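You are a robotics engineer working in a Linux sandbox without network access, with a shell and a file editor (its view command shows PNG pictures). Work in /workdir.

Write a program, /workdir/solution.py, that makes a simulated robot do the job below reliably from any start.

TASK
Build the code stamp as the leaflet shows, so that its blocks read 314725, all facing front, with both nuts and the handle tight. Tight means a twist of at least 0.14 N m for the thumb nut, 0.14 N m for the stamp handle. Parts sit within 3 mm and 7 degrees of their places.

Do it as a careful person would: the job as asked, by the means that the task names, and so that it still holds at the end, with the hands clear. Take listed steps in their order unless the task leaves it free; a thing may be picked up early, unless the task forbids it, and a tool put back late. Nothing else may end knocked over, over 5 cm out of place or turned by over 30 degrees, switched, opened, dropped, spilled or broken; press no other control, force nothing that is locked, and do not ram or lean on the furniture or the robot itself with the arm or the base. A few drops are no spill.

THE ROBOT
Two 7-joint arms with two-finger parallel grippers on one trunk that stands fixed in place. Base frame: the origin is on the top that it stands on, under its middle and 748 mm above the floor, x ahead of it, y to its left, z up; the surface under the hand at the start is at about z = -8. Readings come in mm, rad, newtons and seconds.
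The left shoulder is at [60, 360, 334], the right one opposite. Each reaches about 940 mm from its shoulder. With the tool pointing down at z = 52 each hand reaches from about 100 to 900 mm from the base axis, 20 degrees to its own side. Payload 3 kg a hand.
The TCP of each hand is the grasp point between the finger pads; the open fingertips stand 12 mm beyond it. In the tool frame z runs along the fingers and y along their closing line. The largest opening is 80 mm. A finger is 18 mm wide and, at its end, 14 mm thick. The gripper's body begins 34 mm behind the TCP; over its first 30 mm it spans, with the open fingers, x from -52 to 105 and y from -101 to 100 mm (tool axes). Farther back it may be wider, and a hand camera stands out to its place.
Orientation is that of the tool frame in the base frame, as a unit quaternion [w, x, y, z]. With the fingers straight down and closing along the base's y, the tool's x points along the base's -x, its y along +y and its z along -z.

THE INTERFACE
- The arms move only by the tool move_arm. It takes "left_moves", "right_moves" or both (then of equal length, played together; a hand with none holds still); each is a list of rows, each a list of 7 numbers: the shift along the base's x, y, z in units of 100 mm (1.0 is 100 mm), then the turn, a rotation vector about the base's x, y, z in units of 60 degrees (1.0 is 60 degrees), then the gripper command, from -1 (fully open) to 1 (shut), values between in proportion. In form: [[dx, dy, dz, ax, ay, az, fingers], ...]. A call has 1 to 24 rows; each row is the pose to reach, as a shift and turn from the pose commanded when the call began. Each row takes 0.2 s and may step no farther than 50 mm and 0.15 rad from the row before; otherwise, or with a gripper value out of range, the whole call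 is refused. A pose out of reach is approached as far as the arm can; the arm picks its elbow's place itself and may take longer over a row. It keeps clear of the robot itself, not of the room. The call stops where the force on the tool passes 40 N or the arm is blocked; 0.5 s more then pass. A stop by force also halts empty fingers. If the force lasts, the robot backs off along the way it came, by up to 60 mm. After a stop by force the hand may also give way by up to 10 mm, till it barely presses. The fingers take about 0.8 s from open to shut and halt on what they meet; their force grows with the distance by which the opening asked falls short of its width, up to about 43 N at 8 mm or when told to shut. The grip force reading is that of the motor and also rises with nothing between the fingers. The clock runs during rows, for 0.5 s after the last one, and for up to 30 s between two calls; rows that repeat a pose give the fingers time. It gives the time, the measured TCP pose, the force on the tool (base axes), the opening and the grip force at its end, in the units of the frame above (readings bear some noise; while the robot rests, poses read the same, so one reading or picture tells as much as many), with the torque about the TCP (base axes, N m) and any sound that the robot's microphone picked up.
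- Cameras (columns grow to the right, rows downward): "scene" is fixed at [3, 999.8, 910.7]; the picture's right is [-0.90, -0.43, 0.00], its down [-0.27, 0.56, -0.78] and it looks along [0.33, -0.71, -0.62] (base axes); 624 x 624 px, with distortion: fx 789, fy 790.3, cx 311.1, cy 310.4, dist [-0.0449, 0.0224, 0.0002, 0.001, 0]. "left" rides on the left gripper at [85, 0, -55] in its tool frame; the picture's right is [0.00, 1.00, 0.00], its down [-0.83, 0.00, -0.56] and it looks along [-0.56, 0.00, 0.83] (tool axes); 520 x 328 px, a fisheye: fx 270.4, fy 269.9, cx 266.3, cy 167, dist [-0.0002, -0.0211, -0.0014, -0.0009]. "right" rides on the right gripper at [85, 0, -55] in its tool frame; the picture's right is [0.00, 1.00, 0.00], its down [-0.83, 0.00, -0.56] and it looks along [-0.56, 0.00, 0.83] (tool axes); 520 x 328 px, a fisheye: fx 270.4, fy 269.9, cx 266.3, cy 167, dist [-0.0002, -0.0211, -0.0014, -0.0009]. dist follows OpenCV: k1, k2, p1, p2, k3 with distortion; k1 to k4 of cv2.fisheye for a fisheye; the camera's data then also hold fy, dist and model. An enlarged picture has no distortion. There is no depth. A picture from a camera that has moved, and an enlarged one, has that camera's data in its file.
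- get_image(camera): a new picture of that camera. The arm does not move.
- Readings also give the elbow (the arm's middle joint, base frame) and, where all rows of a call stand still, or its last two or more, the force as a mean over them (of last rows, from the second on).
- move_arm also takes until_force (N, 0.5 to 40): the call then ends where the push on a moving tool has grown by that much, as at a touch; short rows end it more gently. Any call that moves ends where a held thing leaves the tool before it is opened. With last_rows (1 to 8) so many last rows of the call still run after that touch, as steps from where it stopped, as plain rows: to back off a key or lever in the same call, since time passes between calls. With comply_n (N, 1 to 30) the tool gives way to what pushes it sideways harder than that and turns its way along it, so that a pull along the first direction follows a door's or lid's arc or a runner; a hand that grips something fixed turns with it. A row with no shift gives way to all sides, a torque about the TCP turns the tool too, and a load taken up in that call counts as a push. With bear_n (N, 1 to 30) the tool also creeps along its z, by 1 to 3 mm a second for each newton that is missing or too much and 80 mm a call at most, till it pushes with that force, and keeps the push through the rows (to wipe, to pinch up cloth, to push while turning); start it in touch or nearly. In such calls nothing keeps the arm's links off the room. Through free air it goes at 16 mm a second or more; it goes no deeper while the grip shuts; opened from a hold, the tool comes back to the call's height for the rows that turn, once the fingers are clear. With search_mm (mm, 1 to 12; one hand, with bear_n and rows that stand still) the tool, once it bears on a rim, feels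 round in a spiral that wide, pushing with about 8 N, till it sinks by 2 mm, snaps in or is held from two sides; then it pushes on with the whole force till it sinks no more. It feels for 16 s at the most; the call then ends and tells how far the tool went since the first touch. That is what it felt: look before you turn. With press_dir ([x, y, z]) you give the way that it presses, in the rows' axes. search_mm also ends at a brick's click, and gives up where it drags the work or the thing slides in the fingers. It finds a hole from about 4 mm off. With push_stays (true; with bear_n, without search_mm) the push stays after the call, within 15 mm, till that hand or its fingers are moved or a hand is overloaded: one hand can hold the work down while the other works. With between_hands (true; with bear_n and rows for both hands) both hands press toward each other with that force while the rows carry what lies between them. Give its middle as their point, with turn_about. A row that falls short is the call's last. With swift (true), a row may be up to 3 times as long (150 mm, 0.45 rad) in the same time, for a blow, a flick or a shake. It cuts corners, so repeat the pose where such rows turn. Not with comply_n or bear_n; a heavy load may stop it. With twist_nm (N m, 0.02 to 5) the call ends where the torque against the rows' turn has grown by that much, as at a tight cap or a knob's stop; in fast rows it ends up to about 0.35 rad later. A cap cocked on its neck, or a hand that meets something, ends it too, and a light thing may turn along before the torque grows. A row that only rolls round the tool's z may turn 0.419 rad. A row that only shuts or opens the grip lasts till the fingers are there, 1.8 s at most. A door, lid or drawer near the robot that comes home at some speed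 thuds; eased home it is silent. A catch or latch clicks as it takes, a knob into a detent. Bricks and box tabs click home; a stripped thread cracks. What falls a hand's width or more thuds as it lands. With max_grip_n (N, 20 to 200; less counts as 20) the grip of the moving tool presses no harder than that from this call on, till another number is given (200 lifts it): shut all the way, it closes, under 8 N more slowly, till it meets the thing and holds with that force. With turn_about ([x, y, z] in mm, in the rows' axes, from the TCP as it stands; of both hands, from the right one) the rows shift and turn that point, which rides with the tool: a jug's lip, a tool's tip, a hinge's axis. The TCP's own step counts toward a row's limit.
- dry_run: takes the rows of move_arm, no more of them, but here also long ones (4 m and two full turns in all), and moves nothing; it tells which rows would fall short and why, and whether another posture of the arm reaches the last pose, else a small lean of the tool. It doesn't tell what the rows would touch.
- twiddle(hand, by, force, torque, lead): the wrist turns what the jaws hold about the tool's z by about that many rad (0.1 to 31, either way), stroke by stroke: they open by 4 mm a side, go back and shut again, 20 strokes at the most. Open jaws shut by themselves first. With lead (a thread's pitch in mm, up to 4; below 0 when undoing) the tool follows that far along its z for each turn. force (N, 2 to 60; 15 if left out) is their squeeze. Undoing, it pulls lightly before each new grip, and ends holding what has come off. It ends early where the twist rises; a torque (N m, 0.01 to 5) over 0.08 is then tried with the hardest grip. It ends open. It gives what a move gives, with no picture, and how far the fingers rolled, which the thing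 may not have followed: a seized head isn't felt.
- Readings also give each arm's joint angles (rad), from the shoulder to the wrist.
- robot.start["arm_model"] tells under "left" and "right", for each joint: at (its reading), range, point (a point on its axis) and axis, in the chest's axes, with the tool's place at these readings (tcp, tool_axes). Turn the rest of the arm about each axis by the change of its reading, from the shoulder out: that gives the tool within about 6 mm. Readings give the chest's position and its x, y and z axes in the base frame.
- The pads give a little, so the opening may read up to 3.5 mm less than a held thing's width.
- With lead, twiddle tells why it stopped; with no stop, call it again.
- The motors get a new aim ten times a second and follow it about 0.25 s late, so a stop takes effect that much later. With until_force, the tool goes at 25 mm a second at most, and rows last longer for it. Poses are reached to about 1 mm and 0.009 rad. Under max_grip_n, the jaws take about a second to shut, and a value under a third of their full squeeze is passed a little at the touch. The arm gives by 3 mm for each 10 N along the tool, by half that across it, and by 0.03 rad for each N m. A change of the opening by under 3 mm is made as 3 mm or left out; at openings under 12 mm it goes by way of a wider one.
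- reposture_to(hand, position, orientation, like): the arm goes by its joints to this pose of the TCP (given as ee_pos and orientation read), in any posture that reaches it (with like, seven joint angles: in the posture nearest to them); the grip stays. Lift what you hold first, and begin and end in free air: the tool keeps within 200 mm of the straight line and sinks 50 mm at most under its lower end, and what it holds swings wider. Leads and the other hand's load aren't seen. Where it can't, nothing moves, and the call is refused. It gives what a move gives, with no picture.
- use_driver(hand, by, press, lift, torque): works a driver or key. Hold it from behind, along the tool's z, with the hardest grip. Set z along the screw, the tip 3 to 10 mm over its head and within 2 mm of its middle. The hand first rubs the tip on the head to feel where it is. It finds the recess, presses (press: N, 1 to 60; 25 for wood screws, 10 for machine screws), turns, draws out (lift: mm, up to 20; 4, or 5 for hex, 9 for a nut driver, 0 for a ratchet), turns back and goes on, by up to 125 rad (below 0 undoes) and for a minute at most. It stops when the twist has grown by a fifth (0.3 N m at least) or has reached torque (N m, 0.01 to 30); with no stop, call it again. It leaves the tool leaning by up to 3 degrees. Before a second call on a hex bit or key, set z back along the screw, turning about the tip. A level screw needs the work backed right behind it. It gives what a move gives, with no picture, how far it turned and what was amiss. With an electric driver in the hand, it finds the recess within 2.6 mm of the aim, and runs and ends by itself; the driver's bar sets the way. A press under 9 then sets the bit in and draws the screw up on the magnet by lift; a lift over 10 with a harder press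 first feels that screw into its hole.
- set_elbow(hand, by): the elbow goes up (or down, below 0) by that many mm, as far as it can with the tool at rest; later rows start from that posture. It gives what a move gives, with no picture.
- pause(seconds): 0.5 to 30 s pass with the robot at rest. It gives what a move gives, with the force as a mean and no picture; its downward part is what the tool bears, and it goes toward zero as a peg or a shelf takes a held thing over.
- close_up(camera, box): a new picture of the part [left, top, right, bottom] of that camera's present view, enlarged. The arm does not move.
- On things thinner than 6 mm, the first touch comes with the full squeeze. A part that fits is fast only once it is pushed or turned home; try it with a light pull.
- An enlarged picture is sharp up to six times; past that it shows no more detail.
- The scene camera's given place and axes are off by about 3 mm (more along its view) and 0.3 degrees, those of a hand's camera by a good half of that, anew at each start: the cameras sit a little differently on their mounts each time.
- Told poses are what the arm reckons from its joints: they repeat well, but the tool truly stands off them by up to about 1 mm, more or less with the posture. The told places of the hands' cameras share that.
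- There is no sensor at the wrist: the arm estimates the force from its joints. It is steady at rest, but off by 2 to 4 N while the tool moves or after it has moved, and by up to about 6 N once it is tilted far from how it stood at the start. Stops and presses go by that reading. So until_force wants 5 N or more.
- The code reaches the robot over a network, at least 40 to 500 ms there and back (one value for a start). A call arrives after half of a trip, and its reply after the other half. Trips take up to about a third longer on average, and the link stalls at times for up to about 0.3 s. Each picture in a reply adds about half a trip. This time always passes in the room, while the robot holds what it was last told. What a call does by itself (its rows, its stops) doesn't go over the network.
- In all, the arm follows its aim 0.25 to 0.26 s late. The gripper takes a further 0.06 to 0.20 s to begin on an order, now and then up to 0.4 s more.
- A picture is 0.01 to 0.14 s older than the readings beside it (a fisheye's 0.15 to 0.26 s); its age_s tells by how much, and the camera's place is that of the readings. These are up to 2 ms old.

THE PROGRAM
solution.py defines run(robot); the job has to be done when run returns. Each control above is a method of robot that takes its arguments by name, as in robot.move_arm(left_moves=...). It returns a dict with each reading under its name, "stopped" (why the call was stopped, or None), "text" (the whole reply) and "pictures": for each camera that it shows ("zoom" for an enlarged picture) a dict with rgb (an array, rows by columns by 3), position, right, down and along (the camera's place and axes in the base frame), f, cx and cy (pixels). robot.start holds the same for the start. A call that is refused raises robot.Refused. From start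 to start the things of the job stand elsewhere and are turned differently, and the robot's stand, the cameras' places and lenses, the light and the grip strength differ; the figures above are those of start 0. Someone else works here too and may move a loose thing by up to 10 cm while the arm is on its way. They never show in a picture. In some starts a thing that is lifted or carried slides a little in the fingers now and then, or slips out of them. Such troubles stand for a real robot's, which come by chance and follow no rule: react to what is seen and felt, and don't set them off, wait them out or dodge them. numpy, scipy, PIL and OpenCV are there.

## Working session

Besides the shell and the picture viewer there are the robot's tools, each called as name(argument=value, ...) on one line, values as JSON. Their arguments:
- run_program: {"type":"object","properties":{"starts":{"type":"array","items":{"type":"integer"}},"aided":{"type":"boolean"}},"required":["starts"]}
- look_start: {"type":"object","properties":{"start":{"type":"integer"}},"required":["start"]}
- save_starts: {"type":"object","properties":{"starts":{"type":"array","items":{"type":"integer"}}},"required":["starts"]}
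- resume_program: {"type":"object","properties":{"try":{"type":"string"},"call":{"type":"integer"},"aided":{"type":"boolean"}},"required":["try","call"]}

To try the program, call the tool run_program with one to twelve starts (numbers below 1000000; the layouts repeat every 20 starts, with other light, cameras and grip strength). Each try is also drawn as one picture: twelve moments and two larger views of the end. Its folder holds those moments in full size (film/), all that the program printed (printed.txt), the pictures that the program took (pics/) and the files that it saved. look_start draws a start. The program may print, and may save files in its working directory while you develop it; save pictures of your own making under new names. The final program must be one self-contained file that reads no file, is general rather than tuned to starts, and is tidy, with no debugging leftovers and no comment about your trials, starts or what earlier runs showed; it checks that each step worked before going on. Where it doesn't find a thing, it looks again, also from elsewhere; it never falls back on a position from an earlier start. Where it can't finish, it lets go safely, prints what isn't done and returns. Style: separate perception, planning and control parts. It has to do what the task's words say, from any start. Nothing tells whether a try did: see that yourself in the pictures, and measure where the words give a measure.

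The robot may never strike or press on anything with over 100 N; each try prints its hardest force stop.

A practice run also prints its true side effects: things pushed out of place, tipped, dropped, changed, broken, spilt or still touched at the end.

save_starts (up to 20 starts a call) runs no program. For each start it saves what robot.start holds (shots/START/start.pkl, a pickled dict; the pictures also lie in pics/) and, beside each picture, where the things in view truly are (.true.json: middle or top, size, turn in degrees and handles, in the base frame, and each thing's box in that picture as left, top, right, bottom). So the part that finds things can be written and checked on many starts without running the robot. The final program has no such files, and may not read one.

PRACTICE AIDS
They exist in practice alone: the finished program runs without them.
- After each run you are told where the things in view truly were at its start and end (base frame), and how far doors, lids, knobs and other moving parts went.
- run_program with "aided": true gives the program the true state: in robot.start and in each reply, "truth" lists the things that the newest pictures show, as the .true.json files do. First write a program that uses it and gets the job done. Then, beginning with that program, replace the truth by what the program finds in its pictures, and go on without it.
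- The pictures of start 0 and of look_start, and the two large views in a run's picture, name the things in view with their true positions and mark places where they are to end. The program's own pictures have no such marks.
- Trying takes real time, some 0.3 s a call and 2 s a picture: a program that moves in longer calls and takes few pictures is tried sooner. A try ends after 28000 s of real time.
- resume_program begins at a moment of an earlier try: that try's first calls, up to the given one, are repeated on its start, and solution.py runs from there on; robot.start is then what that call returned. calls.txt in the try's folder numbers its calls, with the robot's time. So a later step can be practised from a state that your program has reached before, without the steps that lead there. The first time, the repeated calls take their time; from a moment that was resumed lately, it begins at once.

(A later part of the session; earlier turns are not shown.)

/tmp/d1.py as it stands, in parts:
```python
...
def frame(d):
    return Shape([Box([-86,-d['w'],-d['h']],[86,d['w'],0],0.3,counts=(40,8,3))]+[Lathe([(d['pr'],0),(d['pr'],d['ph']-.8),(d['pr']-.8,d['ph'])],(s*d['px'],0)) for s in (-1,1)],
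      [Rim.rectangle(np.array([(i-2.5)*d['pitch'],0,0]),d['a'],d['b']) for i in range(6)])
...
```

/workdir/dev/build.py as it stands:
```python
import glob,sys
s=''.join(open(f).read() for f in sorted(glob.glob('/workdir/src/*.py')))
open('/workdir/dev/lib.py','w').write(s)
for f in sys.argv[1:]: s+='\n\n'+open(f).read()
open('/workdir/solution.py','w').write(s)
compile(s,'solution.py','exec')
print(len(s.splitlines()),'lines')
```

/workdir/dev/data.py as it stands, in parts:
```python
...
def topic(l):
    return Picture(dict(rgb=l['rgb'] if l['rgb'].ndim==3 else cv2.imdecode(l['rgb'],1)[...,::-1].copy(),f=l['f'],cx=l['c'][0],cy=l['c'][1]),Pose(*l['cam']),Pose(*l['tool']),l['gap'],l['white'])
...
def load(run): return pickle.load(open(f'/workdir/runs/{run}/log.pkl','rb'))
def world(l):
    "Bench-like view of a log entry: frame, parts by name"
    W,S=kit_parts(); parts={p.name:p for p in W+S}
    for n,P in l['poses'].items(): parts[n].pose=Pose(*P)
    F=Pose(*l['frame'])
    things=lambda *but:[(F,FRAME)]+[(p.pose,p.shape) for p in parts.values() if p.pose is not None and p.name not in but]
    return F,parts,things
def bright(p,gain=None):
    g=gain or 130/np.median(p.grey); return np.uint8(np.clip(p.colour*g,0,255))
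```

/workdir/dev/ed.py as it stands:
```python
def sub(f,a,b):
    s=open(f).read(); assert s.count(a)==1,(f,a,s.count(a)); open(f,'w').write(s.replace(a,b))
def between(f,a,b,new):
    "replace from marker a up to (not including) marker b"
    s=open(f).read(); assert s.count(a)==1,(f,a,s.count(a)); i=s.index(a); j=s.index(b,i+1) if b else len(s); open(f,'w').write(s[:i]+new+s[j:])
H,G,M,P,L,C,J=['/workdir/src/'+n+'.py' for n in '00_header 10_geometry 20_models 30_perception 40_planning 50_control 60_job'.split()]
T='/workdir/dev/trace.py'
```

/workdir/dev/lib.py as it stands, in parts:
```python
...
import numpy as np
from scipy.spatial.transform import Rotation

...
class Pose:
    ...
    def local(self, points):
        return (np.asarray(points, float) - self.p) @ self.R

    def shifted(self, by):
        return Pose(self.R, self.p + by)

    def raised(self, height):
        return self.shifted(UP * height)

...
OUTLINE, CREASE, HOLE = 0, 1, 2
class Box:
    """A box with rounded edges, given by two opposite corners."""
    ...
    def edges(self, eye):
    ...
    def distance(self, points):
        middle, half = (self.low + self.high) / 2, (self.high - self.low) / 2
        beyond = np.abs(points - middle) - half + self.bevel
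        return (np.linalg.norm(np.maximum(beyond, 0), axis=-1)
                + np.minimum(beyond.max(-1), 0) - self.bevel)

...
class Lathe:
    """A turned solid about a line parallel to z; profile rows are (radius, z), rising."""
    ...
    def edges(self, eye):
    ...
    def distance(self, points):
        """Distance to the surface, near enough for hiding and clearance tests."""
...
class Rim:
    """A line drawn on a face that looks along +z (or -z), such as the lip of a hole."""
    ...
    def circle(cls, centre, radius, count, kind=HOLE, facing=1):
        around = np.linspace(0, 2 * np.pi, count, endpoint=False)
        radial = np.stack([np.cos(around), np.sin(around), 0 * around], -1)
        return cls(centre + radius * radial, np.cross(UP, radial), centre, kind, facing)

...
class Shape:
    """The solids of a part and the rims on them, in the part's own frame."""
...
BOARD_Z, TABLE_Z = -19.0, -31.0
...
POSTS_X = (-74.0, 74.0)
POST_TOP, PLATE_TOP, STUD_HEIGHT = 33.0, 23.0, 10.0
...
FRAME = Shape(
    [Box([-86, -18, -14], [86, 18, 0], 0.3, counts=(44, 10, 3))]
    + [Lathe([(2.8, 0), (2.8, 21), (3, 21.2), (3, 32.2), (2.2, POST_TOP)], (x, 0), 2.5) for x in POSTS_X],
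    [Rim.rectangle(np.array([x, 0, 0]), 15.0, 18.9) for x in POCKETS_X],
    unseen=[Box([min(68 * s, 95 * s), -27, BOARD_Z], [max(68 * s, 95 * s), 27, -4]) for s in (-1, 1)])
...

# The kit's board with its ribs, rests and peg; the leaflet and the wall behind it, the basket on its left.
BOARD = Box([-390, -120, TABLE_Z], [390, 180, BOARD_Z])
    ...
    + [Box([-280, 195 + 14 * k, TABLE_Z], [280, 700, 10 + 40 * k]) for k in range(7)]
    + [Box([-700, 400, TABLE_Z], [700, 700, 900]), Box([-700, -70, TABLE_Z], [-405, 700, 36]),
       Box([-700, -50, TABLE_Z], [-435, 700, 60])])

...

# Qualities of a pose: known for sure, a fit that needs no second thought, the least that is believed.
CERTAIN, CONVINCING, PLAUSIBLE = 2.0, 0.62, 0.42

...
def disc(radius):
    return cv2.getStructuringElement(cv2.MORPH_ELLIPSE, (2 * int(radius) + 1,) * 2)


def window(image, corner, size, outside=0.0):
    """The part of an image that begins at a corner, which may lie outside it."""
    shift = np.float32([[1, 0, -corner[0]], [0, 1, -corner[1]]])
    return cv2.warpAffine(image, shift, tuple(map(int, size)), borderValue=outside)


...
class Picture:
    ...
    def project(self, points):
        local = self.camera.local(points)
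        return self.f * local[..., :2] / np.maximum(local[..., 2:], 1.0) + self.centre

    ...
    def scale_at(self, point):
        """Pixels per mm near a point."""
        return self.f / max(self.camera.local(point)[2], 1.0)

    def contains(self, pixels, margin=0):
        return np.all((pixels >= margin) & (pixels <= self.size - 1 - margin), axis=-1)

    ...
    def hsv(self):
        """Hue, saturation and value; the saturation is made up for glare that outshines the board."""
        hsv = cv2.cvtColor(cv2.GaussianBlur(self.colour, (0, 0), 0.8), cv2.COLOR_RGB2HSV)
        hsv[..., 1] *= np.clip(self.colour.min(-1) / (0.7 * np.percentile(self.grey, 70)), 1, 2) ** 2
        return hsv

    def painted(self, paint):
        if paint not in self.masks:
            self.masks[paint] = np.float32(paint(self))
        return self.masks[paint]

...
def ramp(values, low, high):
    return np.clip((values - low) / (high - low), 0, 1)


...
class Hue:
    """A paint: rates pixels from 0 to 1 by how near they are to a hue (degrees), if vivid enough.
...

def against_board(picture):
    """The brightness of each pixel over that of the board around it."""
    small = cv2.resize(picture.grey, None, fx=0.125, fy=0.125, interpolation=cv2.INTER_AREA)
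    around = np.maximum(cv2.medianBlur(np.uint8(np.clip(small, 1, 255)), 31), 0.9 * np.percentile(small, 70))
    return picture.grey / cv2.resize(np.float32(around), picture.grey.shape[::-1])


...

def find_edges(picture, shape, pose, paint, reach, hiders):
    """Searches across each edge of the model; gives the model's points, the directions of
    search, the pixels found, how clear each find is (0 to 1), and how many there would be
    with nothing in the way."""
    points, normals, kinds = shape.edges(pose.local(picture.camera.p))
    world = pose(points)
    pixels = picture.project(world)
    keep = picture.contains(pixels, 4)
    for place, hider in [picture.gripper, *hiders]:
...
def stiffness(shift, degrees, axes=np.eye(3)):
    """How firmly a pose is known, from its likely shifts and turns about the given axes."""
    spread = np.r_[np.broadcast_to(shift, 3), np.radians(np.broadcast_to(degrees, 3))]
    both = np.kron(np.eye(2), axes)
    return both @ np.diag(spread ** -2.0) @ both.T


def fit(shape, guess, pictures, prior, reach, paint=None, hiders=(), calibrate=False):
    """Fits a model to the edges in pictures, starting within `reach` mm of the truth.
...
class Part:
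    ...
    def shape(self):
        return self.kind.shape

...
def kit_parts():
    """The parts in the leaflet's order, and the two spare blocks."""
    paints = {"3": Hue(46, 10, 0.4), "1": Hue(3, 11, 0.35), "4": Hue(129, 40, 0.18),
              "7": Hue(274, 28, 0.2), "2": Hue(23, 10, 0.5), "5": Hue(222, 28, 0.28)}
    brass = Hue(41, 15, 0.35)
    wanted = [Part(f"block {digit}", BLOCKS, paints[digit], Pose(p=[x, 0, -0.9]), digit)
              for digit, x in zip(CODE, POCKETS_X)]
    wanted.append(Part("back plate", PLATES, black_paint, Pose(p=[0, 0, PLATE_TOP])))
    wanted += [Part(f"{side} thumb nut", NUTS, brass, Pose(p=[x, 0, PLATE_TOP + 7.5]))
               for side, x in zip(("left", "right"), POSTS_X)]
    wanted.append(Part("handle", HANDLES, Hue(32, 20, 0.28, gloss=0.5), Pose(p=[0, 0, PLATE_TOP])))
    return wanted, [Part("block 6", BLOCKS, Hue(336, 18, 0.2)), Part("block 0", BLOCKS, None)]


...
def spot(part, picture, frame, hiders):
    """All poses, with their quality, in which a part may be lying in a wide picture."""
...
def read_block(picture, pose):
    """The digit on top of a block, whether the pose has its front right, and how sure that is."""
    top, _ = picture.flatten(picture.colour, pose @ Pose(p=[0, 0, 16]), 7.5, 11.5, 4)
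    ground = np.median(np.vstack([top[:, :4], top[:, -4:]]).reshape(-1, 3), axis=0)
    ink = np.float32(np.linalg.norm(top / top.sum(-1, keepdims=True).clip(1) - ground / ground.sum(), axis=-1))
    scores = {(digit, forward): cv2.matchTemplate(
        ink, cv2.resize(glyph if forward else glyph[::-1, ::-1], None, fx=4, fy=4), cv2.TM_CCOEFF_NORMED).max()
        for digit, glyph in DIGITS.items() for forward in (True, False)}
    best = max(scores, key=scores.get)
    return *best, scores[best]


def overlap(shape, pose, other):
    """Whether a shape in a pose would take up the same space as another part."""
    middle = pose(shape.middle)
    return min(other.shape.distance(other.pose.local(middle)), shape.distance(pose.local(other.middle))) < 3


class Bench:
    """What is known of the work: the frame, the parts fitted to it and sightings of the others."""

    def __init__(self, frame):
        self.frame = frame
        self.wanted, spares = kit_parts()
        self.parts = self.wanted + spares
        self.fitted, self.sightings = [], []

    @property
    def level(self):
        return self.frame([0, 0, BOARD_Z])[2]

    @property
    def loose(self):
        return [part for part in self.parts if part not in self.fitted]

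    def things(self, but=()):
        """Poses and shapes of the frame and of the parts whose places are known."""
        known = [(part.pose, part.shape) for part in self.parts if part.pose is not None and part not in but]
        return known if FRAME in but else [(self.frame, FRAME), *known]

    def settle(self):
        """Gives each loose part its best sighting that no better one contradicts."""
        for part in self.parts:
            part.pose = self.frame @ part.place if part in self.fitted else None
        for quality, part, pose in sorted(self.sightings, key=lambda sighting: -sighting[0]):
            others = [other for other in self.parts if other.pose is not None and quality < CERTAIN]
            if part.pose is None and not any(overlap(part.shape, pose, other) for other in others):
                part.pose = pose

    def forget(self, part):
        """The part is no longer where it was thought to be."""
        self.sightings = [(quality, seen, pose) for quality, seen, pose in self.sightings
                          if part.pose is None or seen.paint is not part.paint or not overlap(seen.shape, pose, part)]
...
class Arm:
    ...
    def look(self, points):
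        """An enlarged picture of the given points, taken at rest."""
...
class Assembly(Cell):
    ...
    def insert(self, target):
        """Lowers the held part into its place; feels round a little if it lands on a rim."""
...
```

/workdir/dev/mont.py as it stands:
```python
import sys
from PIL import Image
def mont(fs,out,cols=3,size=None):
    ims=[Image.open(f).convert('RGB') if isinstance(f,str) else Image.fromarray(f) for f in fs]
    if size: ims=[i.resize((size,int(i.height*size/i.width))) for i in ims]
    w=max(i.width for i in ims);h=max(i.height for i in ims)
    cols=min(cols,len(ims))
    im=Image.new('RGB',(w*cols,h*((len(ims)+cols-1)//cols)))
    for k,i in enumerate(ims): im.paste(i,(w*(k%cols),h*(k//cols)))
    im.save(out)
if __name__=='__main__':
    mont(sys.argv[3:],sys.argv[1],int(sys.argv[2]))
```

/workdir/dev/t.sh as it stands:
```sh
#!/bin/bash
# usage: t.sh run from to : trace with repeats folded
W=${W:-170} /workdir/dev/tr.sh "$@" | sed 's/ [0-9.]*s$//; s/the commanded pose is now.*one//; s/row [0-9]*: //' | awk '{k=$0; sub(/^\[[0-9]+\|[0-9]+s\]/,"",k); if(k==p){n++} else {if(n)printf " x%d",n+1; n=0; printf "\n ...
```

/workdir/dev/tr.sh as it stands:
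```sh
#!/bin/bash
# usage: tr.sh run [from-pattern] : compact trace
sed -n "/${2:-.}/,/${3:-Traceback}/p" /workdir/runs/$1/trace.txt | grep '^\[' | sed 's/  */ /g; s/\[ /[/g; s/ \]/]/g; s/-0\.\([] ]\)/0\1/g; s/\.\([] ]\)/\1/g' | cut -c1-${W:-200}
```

View /tmp/m.png

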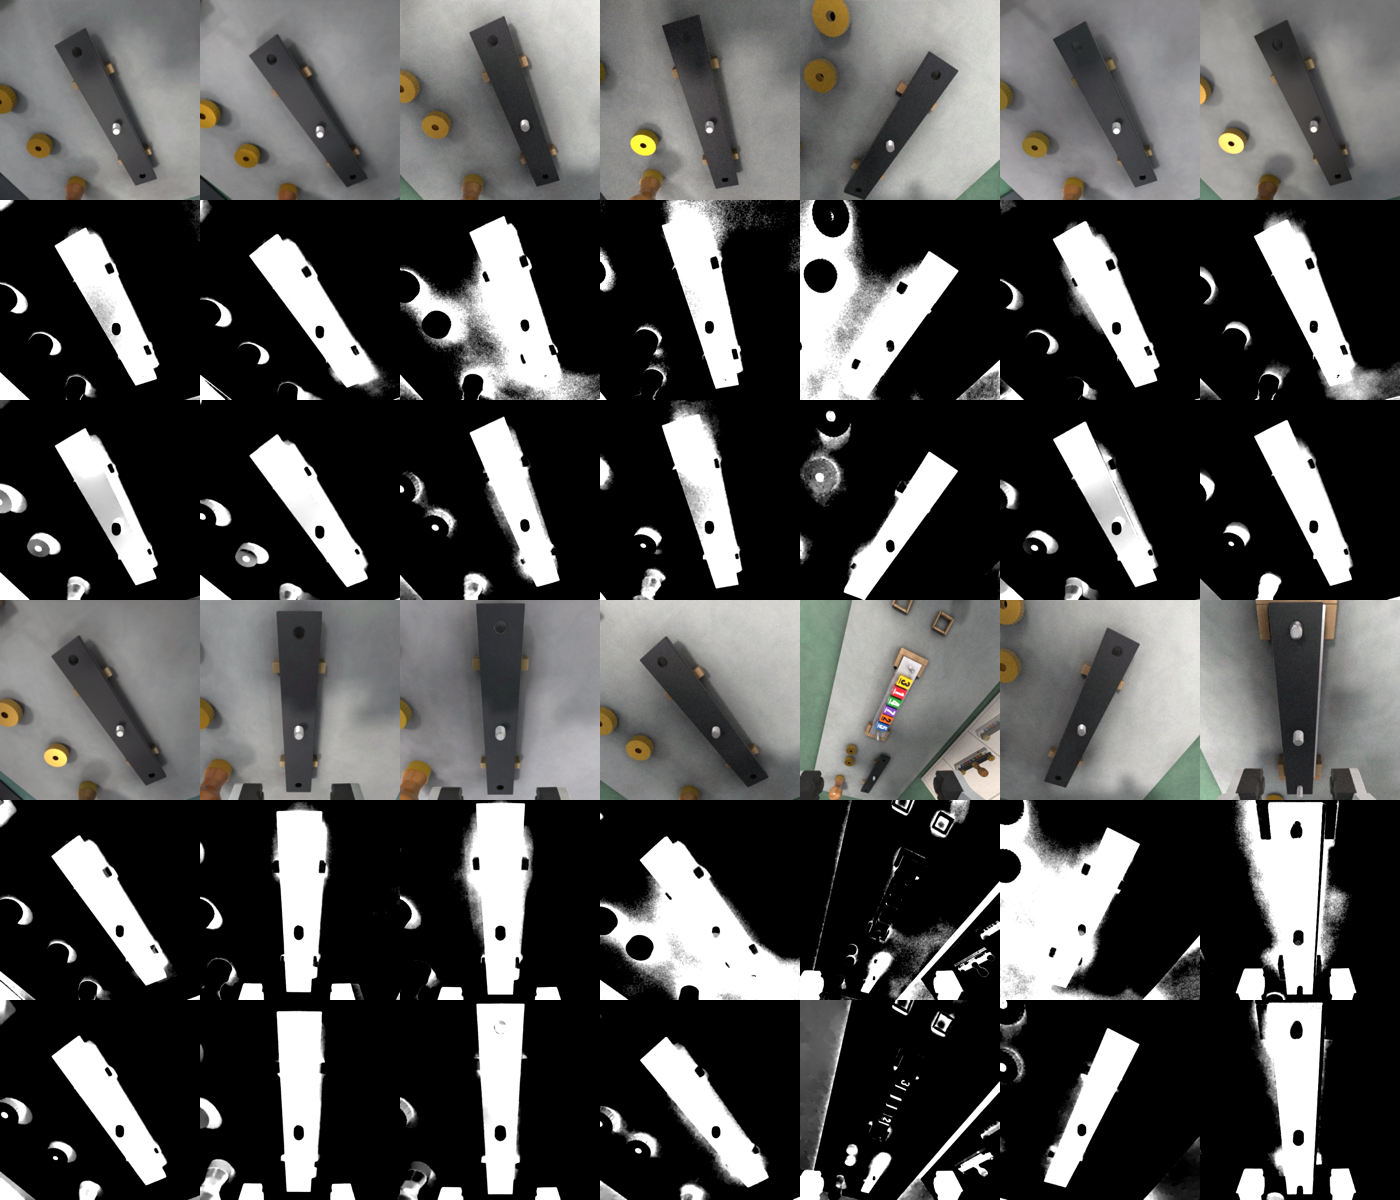

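```bash
cd /workdir && for r in runs/0{2,3}*/trace.txt; do awk -v r=$(basename $(dirname $r)) '/=====/{s=$0} /left the tool|between the fingers/{if(!w){w=1; t=$0; sub(/.*one/,"",t); print r, s, "AT", t}} w&&/measure#/{print "      ",$0; w=0}' $r; done | sed 's/  */ /g' | cut -c1-170
```

```text
022_start4 [299|455s] ===== left thumb nut AT [92.4 -4.4 76.3][179.8 0.2 131.5] 0.0
035_start69 [299|449s] ===== 8 install left thumb nut AT [334|479s] move_arm 0 stopped in row 5 (left hand): the held thing left the tool; the commanded pose is now [146.
 [348|498s] measure#59 left thumb nut [219.5 -40.1 -11.5][ -0.1 -0.2 150.8] q0.94 0.9s
035_start69 [299|449s] ===== 8 install left thumb nut AT [357|512s] SETBACK it isn't between the fingers
 [372|532s] measure#63 left thumb nut [178.2 -41.4 -6.4][90.6 -0.2 89.9] q0.76 0.8s
035_start69 [299|449s] ===== 8 install left thumb nut AT [384|551s] move_arm 0 stopped in row 6 (left hand): the held thing left the tool; the commanded pose is now [167.
 [398|569s] measure#67 left thumb nut [249. 33.1 -10.9][ -0.2 -0.1 161.8] q0.93 0.8s
035_start70 [289|394s] ===== 7 install back plate AT [378|550s] move_arm 0 stopped in row 5 (left hand): the held thing left the tool; the commanded pose is now [ 1. 74.6
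 [393|568s] measure#70 back plate [ 1. 76.3 -8.6][ -0.1 -0.1 -179.9] q0.57 15.0s
035_start70 [289|394s] ===== 7 install back plate AT [405|596s] move_arm 0 stopped in row 4 (left hand): the held thing left the tool; the commanded pose is now [ 1.3 74.
 [420|615s] measure#74 back plate [ 1.4 78.1 -10.7][ -16.3 0.2 -179.5] q0.66 3.1s
035_start71 [71|132s] ===== 1 install block 3 AT [91|173s] move_arm 0 stopped in row 8 (right hand): the held thing left the tool; the commanded pose is no [-67.3 41.7 92
 [109|209s] measure#17 block 3 [161.4 -40.6 -18.3][ 1.7 10.8 -2.2] q0.28 3.7s
035_start71 [439|776s] ===== 6 install block 5 AT [503|914s] SETBACK it isn't between the fingers
 [518|941s] measure#87 block 5 [-346.5 111. -9.7][ 171.9 -88.7 -120.6] q0.58 3.2s
035_start76 [205|323s] ===== 5 install block 2 AT [225|349s] move_arm 0 stopped in row 5 (right hand): the held thing left the tool; the commanded pose is no [-277. -36.7
 [239|368s] measure#42 block 2 [-301.2 -49.8 -2.4][ -0.1 -0.1 180. ] q0.65 1.4s
035_start76 [331|512s] ===== 8 install left thumb nut AT [351|539s] move_arm 0 stopped in row 7 (left hand): the held thing left the tool; the commanded pose is now [99.6
 [365|560s] measure#64 left thumb nut [219.3 -40.1 -11.5][ -0.1 0. -135.8] q0.91 0.8s
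035_start76 [331|512s] ===== 8 install left thumb nut AT [375|577s] SETBACK it isn't between the fingers
 [390|600s] measure#68 left thumb nut [133. -23.5 -11.3][ -0.1 -0. -145.4] q0.94 1.2s
035_start79 [300|426s] ===== 8 install left thumb nut AT [320|455s] move_arm 0 stopped in row 17 (left hand): the held thing left the tool; the commanded pose is no [-61.
 [334|475s] measure#59 left thumb nut [-22.7 47.3 -10.8][ 0.1 -0. 21.4] q0.95 1.7s
```

```bash
cd /workdir && W=230 dev/t.sh 035_start71 "===== 1" "===== 2" ; W=200 dev/t.sh 035_start76 "===== 8" "===== 9" | head -24
```

```text
[71|132s] ===== 1 install block 3
[79|153s] measure#13 block 3 [-150.1 19.7 -2.6][0.1 0 -0.1] q0.71
[81|153s] plan right j[0 1] final=True cost0.0 w24 pick87.0,[0 0 0] place87.0,[0 0 0] target[-50 0 -0.9][0 0 0]
[86|162s] remeasure#14 [-150.2 19.7 -2.8][0 0.3 0.1] d[0.1 0.1 -0.2] q0.93
[91|173s] move_arm 0 stopped in row 8 (right hand): the held thing left the tool; the commanded pose is no [-67.3 41.7 92.3][-179.9 0.3 -0.1] 0.0
[91|173s] SETBACK the right arm was stopped: stopped in row 8 (right hand): the held thing left the tool; 
[97|181s] survey #15 [-67 42] ock 3[164 -39 -7]t90 ock 4[-201 -50 -4]t3 ock 7[-150 -50 -3]t3 ock 2[-301 -51 -4]t2 plate[231 49 -1]t1 b nut[220 -40 -13]t1 b nut[-116 39 -6]t88 andle[297 -42 15]t1
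[100|194s] raise_elbow right [-2.672 0.6 2.813 1.85 -0.188 1.862 0.134]
[109|209s] measure#17 block 3 [161.4 -40.6 -18.3][1.7 10.8 -2.2] q0.28
[114|220s] survey #18 [0 0] ock 3[-107 33 -3]t1 ock 4[-199 -50 -3]t2 ock 7[-150 -50 -4]t1 ock 2[-301 -51 -4]t2 b nut[221 -41 -12]t3 b nut[160 -41 -11]t2 andle[-82 -14 16]t1 ock 0[-199 20 -3]t0
[122|240s] measure#20 block 3 [-107.2 34 -3.1][0.1 0 0.3] q0.82
[124|240s] plan left j[-0.3 1.1] final=False cost2.2 w17 pick-3.0,[0 5 0] place-0.0,[0 5 0] target[-180 110 -2.9][0.1 0 2.9]
[129|254s] remeasure#21 [-107.4 34 -2.9][1.1 -0.1 0] d[0 0.2 0.2] q0.86
[136|267s] measure_held#22 d[0.3 0.7 -0.5][-0.6 0 0.2] q0.82 gap16.3
[138|273s] feel short 0.5 [0.1 -0.2 0.5] F[0.4 -0.5 3] gap16.3 gf39.0
[148|286s] measure#24 block 3 [-179.9 109.8 -3.4][0.1 0 3] q0.84
[150|286s] plan left j[-0.4 1] final=False cost2.0 w17 pick0.0,[0 -5 0] place-20.0,[0 -5 0] target[-180 110 -2.9][0 0 -17.1]
[155|298s] remeasure#25 [-180 109.8 -3.2][1.1 -0.1 2.8] d[0 0.1 0.2] q0.87
[162|311s] measure_held#26 d[-0.4 -0.1 0.2][-0.5 -0.1 0] q0.79 gap16.3
[164|316s] feel short 0.8 [-0.2 -0.1 0.7] F[-1 -0.4 3.5] gap16.3 gf38.7
[174|329s] measure#28 block 3 [-179.6 109.8 -2.7][0.1 0 -17.5] q0.80
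[176|329s] plan left j[-0.4 0.9] final=False cost1.7 w17 pick-20.0,[0 0 0] place-20.0,[0 0 0] target[-180 110 -2.9][0 0 -17.1]
[181|340s] remeasure#29 [-179.6 109.9 -3][1.2 -0.1 -17.5] d[0.1 -0.1 -0.4] q0.84
[188|352s] measure_held#30 d[0 0.2 0][-0.4 -0.5 0.3] q0.75 gap16.3
[190|358s] feel short 1.3 [0.7 -0.4 1] F[0.2 -1.4 3.5] gap16.3 gf39.2
[200|371s] measure#32 block 3 [-179.5 110.5 -2.8][-0.1 0 162.4] q0.80
[202|371s] plan left j[-0.4 1] final=False cost1.8 w17 pick-20.0,[0 5 0] place-20.0,[0 5 0] target[-180 110 -2.9][0 0 -17.1]
[207|382s] remeasure#33 [-179.7 110.6 -3][1.1 -0.1 -17.6] d[0 0.2 -0.2] q0.92
[214|395s] measure_held#34 d[0.2 0.3 -0.7][-0.2 0.1 0.1] q0.81 gap16.3
[216|400s] feel short 0.6 [0.4 -0.2 0.4] F[-1.8 -0.9 1] gap16.3 gf39.8
[226|413s] measure#36 block 3 [-180 109.7 -3][0.1 0 -17.4] q0.85
[228|413s] plan left j[-0.5 1] final=False cost1.7 w17 pick-20.0,[0 0 0] place-20.0,[0 0 0] target[-180 110 -2.9][0 0 -17.1]
[233|425s] remeasure#37 [-180.2 109.9 -3][1.2 -0.1 -17.5] d[0.2 0.1 0] q0.85
[240|437s] measure_held#38 d[0 0.3 0.1][-0.4 0 0.2] q0.77 gap16.3
[242|442s] feel short 1.2 [0.1 0.3 1.2] F[-0.6 -2 3.8] gap16.3 gf38.8
[252|455s] measure#40 block 3 [-180.3 110.3 -3][0.1 0 -17.4] q0.84
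[254|455s] plan left j[-0.5 1] final=False cost1.8 w17 pick-20.0,[0 -5 0] place-40.0,[0 -5 0] target[-180 110 -2.9][0 0 -37.1]
[259|466s] remeasure#41 [-180.2 110.5 -3.2][1.3 -0.1 -17.5] d[0.2 -0.1 -0.2] q0.84
[266|479s] measure_held#42 d[-0.3 0 0.1][-0.4 -0.4 0.2] q0.87 gap16.3
[268|484s] feel short 1.5 [0.9 -0.2 1.2] F[-0.8 0 4.3] gap16.3 gf38.7
[278|497s] measure#44 block 3 [-179.8 110.4 -2.5][0 0 -37.2] q0.84
[280|497s] plan left j[-0.5 1] final=True cost1.9 w24 pick-130.0,[0 15 0] place-93.0,[0 15 0] target[-50 0 -0.9][0 0 0]
[285|507s] remeasure#45 [-179.4 110.4 -2.5][0.1 -0.9 -37.1] d[-0.1 -0.4 0] q0.94
[292|520s] measure_seat #46 [0.7 -0.2 -0.3][0 0 -0.1]
[296|525s] measure_held#47 d[0.3 0.1 -0.8][0.3 0.5 -0.1] q0.93 gap23.1
[298|533s] feel short 2.0 [0.5 0.3 1.9] F[-0.3 -1.7 3.7] gap23.1 gf38.4
[302|538s] remeasure#48 [-50 0.1 -0.6][-0.7 -1.1 0.2] d[-0.4 -0.3 0.4] q0.98
[302|538s] ===== 2 install block 1

[331|512s] ===== 8 install left thumb nut
[339|521s] measure#60 left thumb nut [159.5 -39.8 -11.5][-0.1 -0.1 150.9] q0.93
[341|521s] plan left j[0.7 0.5] final=True cost0.1 w26 pick-100.0,[0 0 0] place-71.0,[0 0 0] target[-74 0 30.5][0 0 180]
[346|529s] remeasure#61 [159.6 -39.9 -11.6][0.3 -0.3 150.9] d[-0.1 -0.1 -0.2] q0.95
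[351|539s] move_arm 0 stopped in row 7 (left hand): the held thing left the tool; the commanded pose is now [99.6 -5.3 76.2][179.7 0.2 -171.3] 0.0
[351|539s] SETBACK the left arm was stopped: stopped in row 7 (left hand): the held thing left the tool; 
[357|547s] survey #62 [100 -5] b nut[221 -40 -14]t2 b nut[133 -24 -12]t1 andle[297 -40 14]t2 ock 6[-253 -49 -3]t8 ock 0[-199 20 -3]t0
[365|560s] measure#64 left thumb nut [219.3 -40.1 -11.5][-0.1 0 -135.8] q0.91
[367|560s] plan left j[0.8 0.5] final=True cost0.5 w26 pick-146.0,[0 0 0] place-101.0,[0 0 0] target[-74 0 30.5][0 0 -90]
[373|571s] remeasure#65 [219.7 -40.3 -11.7][-0.3 -0.1 -135.8] d[-0.2 -0.4 -0.2] q0.96
[375|577s] SETBACK it isn't between the fingers
[382|587s] survey #66 [219 -40] b nut[133 -23 -14]t2 b nut[143 -93 -13]t1 andle[297 -40 13]t2 ock 6[-253 -49 -3]t8 ock 0[-199 20 -3]t0
[390|600s] measure#68 left thumb nut [133 -23.5 -11.3][-0.1 0 -145.4] q0.94
[392|600s] plan left j[0.3 0.9] final=True cost0.1 w26 pick-81.0,[0 0 0] place-86.0,[0 0 0] target[-74 0 30.5][0 0 -150]
[397|609s] remeasure#69 [132.8 -23.3 -11.4][-0.1 -0.3 -145.4] d[0.2 0.2 -0.1] q0.96
[404|622s] measure_seat #70 [0.2 0 0][0 0 -0.1]
[408|626s] measure_held#71 d[-0.3 -0.5 -0.1][0.1 -0.2 0] q0.85 gap25.0
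[410|631s] feel short 8.7 [-0.1 0 8.7] F[-3.1 -0.9 3] gap25.0 gf36.9
[413|634s] measure_on_axis#72 [-74.3 0 37.5][-0.1 -0.2 -149.8] q0.94
[414|687s] twiddle 15.1 None ['fingers rolled: 15.08', 'strokes: 6'] [-75.4 -0.9 41][-179.8 -0.3 50.1] 39.6
[416|688s] measure_on_axis#73 [-74.9 -0.1 35.4][-0.3 0.3 -149.8] q0.92
[417|750s] twiddle 15.1 None ['fingers rolled: 15.08', 'strokes: 6'] [-75.3 -0.5 38.4][-179.9 0.2 85.6] 39.4
[419|751s] measure_on_axis#74 [-75 0 32.9][-0.4 0.3 -149.7] q0.94
```

```bash
cd /workdir && cp -r src /tmp/src_035 && PYTHONPATH=dev python3 - <<'E'
from ed import *
sub(H,"from scipy.spatial.transform","from scipy.fft import dctn, idctn\nfrom scipy.spatial.transform")
between(P,"def against_board","def find_edges",'''def unshaded(grey):
    """Brightness relative to the board, rebuilt from its sharp steps alone so that soft shadows drop out."""
    light = np.log(cv2.GaussianBlur(grey, (0, 0), 1.0) + 5)
    dx, dy = np.diff(light, axis=1, append=light[:, -1:]), np.diff(light, axis=0, append=light[-1:])
    sharp = ramp(cv2.dilate(np.hypot(dx, dy), disc(2)), 0.012, 0.03)
    sources = np.diff(dx * sharp, axis=1, prepend=0) + np.diff(dy * sharp, axis=0, prepend=0)
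    rows, columns = (2 * np.cos(np.pi * np.arange(count) / count) - 2 for count in light.shape)
    light = idctn(dctn(sources) / np.minimum(rows[:, None] + columns, -1e-6))
    return np.exp(light - np.percentile(light, 60))


def black_paint(picture):
    return ramp(unshaded(picture.grey), 0.82, 0.64) * ramp(picture.hsv[..., 1], 0.4, 0.25)


''')
between(P,"    ground = np.median(np.vstack([top[:, :4]","    scores = {(digit, forward)",'''    chroma = np.ptp(top, axis=-1) + 8
    ink = 1 - chroma / cv2.morphologyEx(chroma, cv2.MORPH_CLOSE, disc(12))
''')
E
python3 dev/build.py; python3 - <<'E'
import sys; sys.path.insert(0,'dev')
from data import *
Lg=load('035_start71'); l=Lg[15]; p=topic(l); F,parts,things=world(l)
for n in ('block 3','left thumb nut','block 6'): print(n,[(F.local(P.p).round(),round(P.tilt),round(q,2)) for P,q in spot(parts[n],p,F,[(F,FRAME)])])
ims=[bright(p),np.uint8(np.dstack([p.painted(parts['block 3'].paint)*255]*3))]
for r,k in (('035_start71',11),('035_start67',11),('035_start79',11)):
    p=topic(load(r)[k]); ims+=[bright(p),np.uint8(np.dstack([p.painted(parts['block 6'].paint)*255,p.painted(parts['block 1'].paint)*255,p.grey*0]))]
mont(ims,'/tmp/m.png',4,380)
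E
```

```text
1935 lines
block 3 [(array([164., -39.,  -7.]), 90, 0.4), (array([-108.,   32.,   -3.]), 2, 0.76)]
left thumb nut [(array([160., -41., -11.]), 1, 0.69), (array([-112.,   39.,   -6.]), 92, 0.65), (array([-320.,  -49.,  -12.]), 2, 0.58)]
block 6 []
```

View /tmp/m.png

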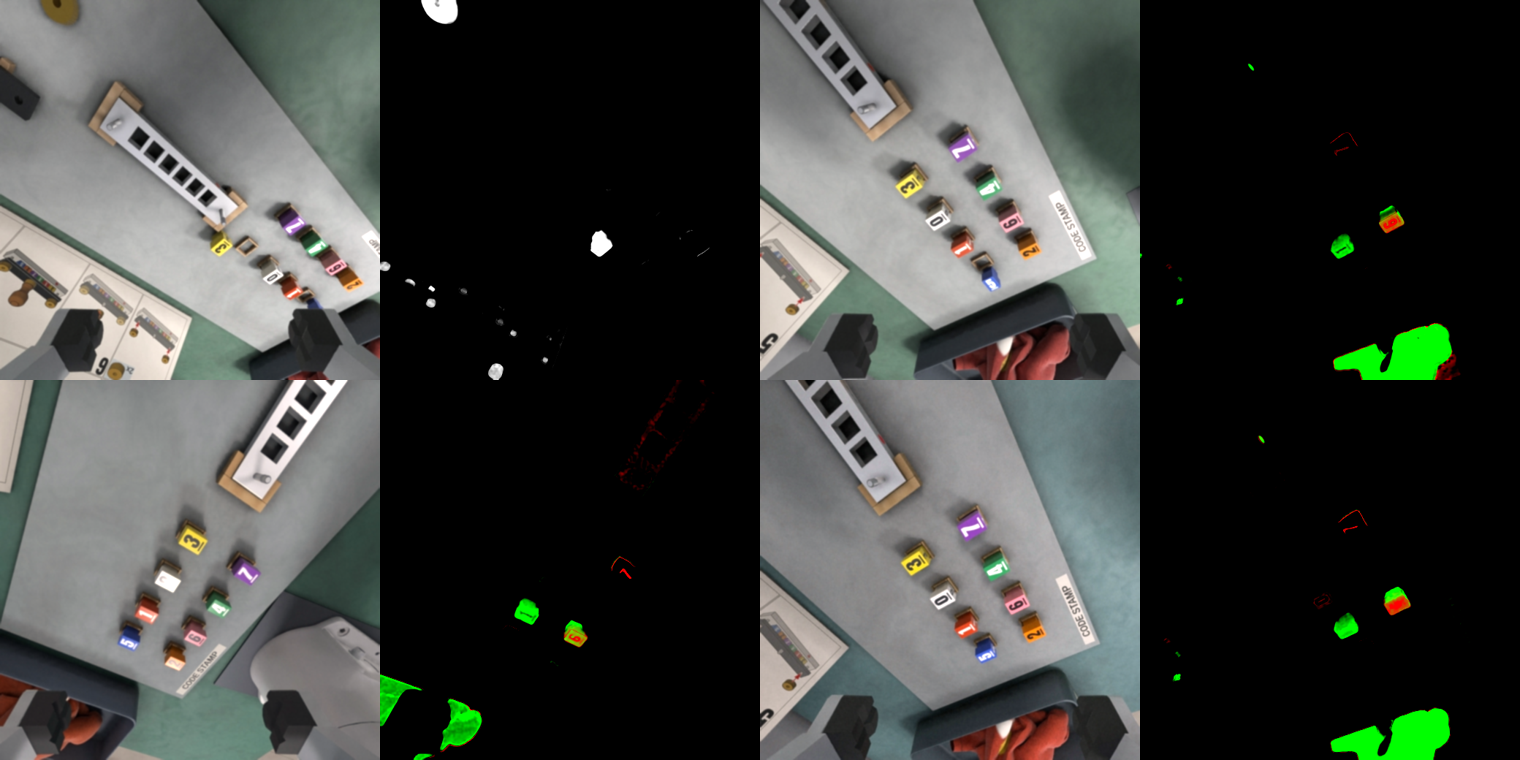

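```bash
cd /workdir && PYTHONPATH=dev python3 - <<'E'
from ed import *
# ---------- models
sub(M,'''# The kit's board''','''# The ends of a post and of the stud that stand out of the plate, by their x in the frame.
THREADS = {x: Shape([Lathe([(radius, PLATE_TOP + 1), (radius, POST_TOP - 0.8), (radius - 0.8, POST_TOP)], (x, 0), 0.6)],
                    [Rim.circle(np.array([x, 0, POST_TOP]), radius - 0.8, 16, CREASE)],
                    unseen=[Lathe([(radius, PLATE_TOP - 8), (radius, PLATE_TOP + 1)], (x, 0))])
           for x, radius in ((POSTS_X[0], 3), (POSTS_X[1], 3), (0, 4))}

# The kit's board''')
sub(M,'''Box([-700, -70, TABLE_Z], [-405, 700, 36]),
       Box([-700, -50, TABLE_Z], [-435, 700, 60])])''','''Box([-700, -70, TABLE_Z], [-405, 700, 36]),
       Box([-700, -50, TABLE_Z], [-437, 700, 60]), Box([-700, -50, TABLE_Z], [-455, 700, 90])])''')
# ---------- perception
sub(P,'Hue(336, 18, 0.2)','Hue(343, 24, 0.2)')
between(P,"def overlap(shape, pose, other):",None,'''def overlap(shape, pose, other):
    """Whether a shape in a pose would take up the same space as another part."""
    middle = pose(shape.middle)
    return min(other.shape.distance(other.pose.local(middle)), shape.distance(pose.local(other.middle))) < 3


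class Bench:
    """What is known of the work: the frame, the parts fitted to it and sightings of the others."""

    def __init__(self, frame):
        self.frame = frame
        self.wanted, spares = kit_parts()
        self.parts = self.wanted + spares
        self.fitted = {}        # how high each fitted part stands over its place
        self.sightings = []     # (quality, part, pose)

    @property
    def level(self):
        return self.frame([0, 0, BOARD_Z])[2]

    @property
    def loose(self):
        return [part for part in self.parts if part not in self.fitted]

    def goal(self, part):
        return self.frame @ part.place

    def things(self, but=()):
        """Poses and shapes of the frame and of the parts whose places are known."""
        known = [(part.pose, part.shape) for part in self.parts if part.pose is not None and part not in but]
        return known if FRAME in but else [(self.frame, FRAME), *known]

    def settle(self):
        """Gives each loose part its best sighting that no better one contradicts."""
        for part in self.parts:
            part.pose = self.goal(part).raised(self.fitted[part]) if part in self.fitted else None
        for quality, part, pose in sorted(self.sightings, key=lambda sighting: -sighting[0]):
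            others = [other for other in self.parts if other.pose is not None and quality < CERTAIN]
            if part.pose is None and not any(overlap(part.shape, pose, other) for other in others):
                part.pose = pose

    def move_frame(self, frame):
        self.frame = frame
        self.settle()

    def forget(self, part):
        """The part isn't where it was thought to be."""
        self.sightings = [(quality, seen, pose) for quality, seen, pose in self.sightings
                          if seen.paint is not part.paint or not overlap(seen.shape, pose, part)]
        self.fitted.pop(part, None)
        self.settle()

    def presume(self, part, pose):
        self.sightings.insert(0, (CERTAIN, part, pose))
        self.settle()

    def pin(self, part, pose):
        """The part is known to be in this pose; if it is fitted, the frame lies to match."""
        if part in self.fitted:
            offset = pose.p - self.goal(part).p
            self.frame, self.fitted[part] = self.frame.shifted(offset * [1, 1, 0]), offset[2]
        part.pose = pose
        self.sightings = [(quality, seen, place) for quality, seen, place in self.sightings
                          if seen is not part and not overlap(seen.shape, place, part)]
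        self.presume(part, pose)

    def fix(self, part, pose):
        """The part has been fitted to the frame."""
        self.fitted[part] = pose.p[2] - self.goal(part).p[2]
        self.settle()

    def survey(self, picture, tile):
        """Adds what a wide picture shows on a tile (a box in the frame's axes); older sightings there fade."""
        def within(part, pose):
            return tile.distance(self.frame.local(pose(part.shape.middle))) < 0

        hiders = self.things(but=self.loose)
        self.sightings = [(min(quality, CONVINCING) - 0.04 if within(part, pose) else quality, part, pose)
                          for quality, part, pose in self.sightings]
        self.sightings += [(quality, part, pose) for part in self.loose
                           for pose, quality in spot(part, picture, self.frame, hiders)
                           if quality > FAINT and within(part, pose)]
        self.settle()

    def candidates(self, part, tile):
        """Where on a tile a part has been sighted, the likeliest place first."""
        found = [(quality + 0.1 * (pose is part.pose), pose) for quality, seen, pose in self.sightings
                 if seen is part and tile.distance(self.frame.local(pose(part.shape.middle))) < 0]
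        return [pose for _, pose in sorted(found, key=lambda candidate: -candidate[0])]
''')
sub(P,'''# Qualities of a pose: known for sure, a fit that needs no second thought, the least that is believed.
CERTAIN, CONVINCING, PLAUSIBLE = 2.0, 0.62, 0.42''','''# Qualities of a pose: known for sure, in need of no second thought, just believed, worth a closer look.
CERTAIN, CONVINCING, PLAUSIBLE, FAINT = 2.0, 0.62, 0.42, 0.36''')
E
python3 dev/build.py; python3 - <<'E'
import sys; sys.path.insert(0,'dev')
from data import *
ims=[]
for r in ('035_start68','035_start65','035_start76','035_start79','035_start69'):
    Lg=load(r)
    for k,l in enumerate(Lg):
        if l['tag'] in('measure_seat',) and l['part'] and ('nut' in l['part'] or 'handle' in l['part']):
            F,parts,things=world(l); p=topic(l); part=parts[l['part']]; sh=THREADS[part.place.p[0]]
            c=p.project(F(sh.middle)); 
            if not p.contains(c,20): continue
            o=[]
            for d in ((0,0),(2,0),(0,-2),(-2,2)):
                P,s,_=fit(sh,F.shifted([*d,0]),[p],stiffness((3,3,.05),.001),3)
                o.append(f"{F.local(P.p).round(1)[:2]}s{s:.2f}")
            print(r,k,l['part'],round(p.scale_at(F(sh.middle)),1),*o)
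            im=bright(p); im=cv2.resize(window(im,c-40,(80,80)),None,fx=3,fy=3)
            for a in p.project(P(sh.edges(P.local(p.camera.p))[0])): cv2.circle(im,tuple(np.int32((a-c+40.5)*3)),1,(255,0,0),-1)
            ims.append(im)
mont(ims,'/tmp/m.png',6)
E
```

```text
1963 lines
035_start68 61 left thumb nut 3.9 [0.2 0.1]s0.71 [0.2 0.1]s0.71 [0.2 0.1]s0.71 [-2.1 -4.4]s0.34
035_start68 71 right thumb nut 4.4 [-2.  -0.8]s0.82 [-2.  -0.8]s0.82 [-2.  -0.8]s0.82 [-2.  -0.8]s0.82
035_start68 87 handle 4.2 [2.2 0.6]s0.81 [2.2 0.6]s0.80 [2.2 0.6]s0.82 [-3.5 -0.7]s0.43
035_start65 66 left thumb nut 4.0 [-0.9  0.1]s0.80 [-0.9  0.1]s0.80 [-0.9  0.1]s0.78 [-0.9  0.1]s0.80
035_start65 76 right thumb nut 1.4 [-0.9 -0.3]s0.97 [-0.9 -0.3]s0.97 [ 1.2 -2.9]s0.74 [-0.9 -0.3]s0.97
035_start65 92 handle 3.0 [0.4 1. ]s0.78 [0.4 1.1]s0.78 [0.4 1. ]s0.76 [ 0.6 -4.1]s0.67
035_start76 70 left thumb nut 4.2 [-0.   0.3]s0.71 [-0.4  0.4]s0.79 [0.3 0.3]s0.75 [-2.9 -2.6]s0.49
035_start76 80 right thumb nut 4.8 [-1.8 -0.2]s0.78 [-1.8 -0.2]s0.78 [-1.7 -0.2]s0.76 [-1.8 -0.2]s0.78
035_start76 85 right thumb nut 1.4 [ 0.7 -2.8]s0.77 [ 0.7 -2.8]s0.77 [ 0.7 -2.8]s0.77 [ 0.7 -2.8]s0.77
035_start76 101 handle 4.3 [ 2.1 -0.7]s0.82 [ 2.1 -0.7]s0.82 [ 2.1 -0.7]s0.83 [-0.3 -5. ]s0.42
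035_start79 61 left thumb nut 4.1 [0.  0.1]s0.81 [0.  0.1]s0.81 [0.  0.1]s0.80 [-1.2 -4.2]s0.72
035_start79 73 right thumb nut 4.5 [-0.3 -0.5]s0.77 [-0.3 -0.5]s0.77 [-0.3 -0.5]s0.76 [-0.3 -0.5]s0.77
035_start79 90 handle 5.3 [1.7 0.3]s0.83 [1.7 0.3]s0.84 [1.7 0.3]s0.84 [-2.8 -3.4]s0.72
035_start69 69 left thumb nut 4.1 [0.1 0.4]s0.75 [0.1 0.4]s0.75 [0.1 0.4]s0.73 [-3.1 -2.4]s0.55
```

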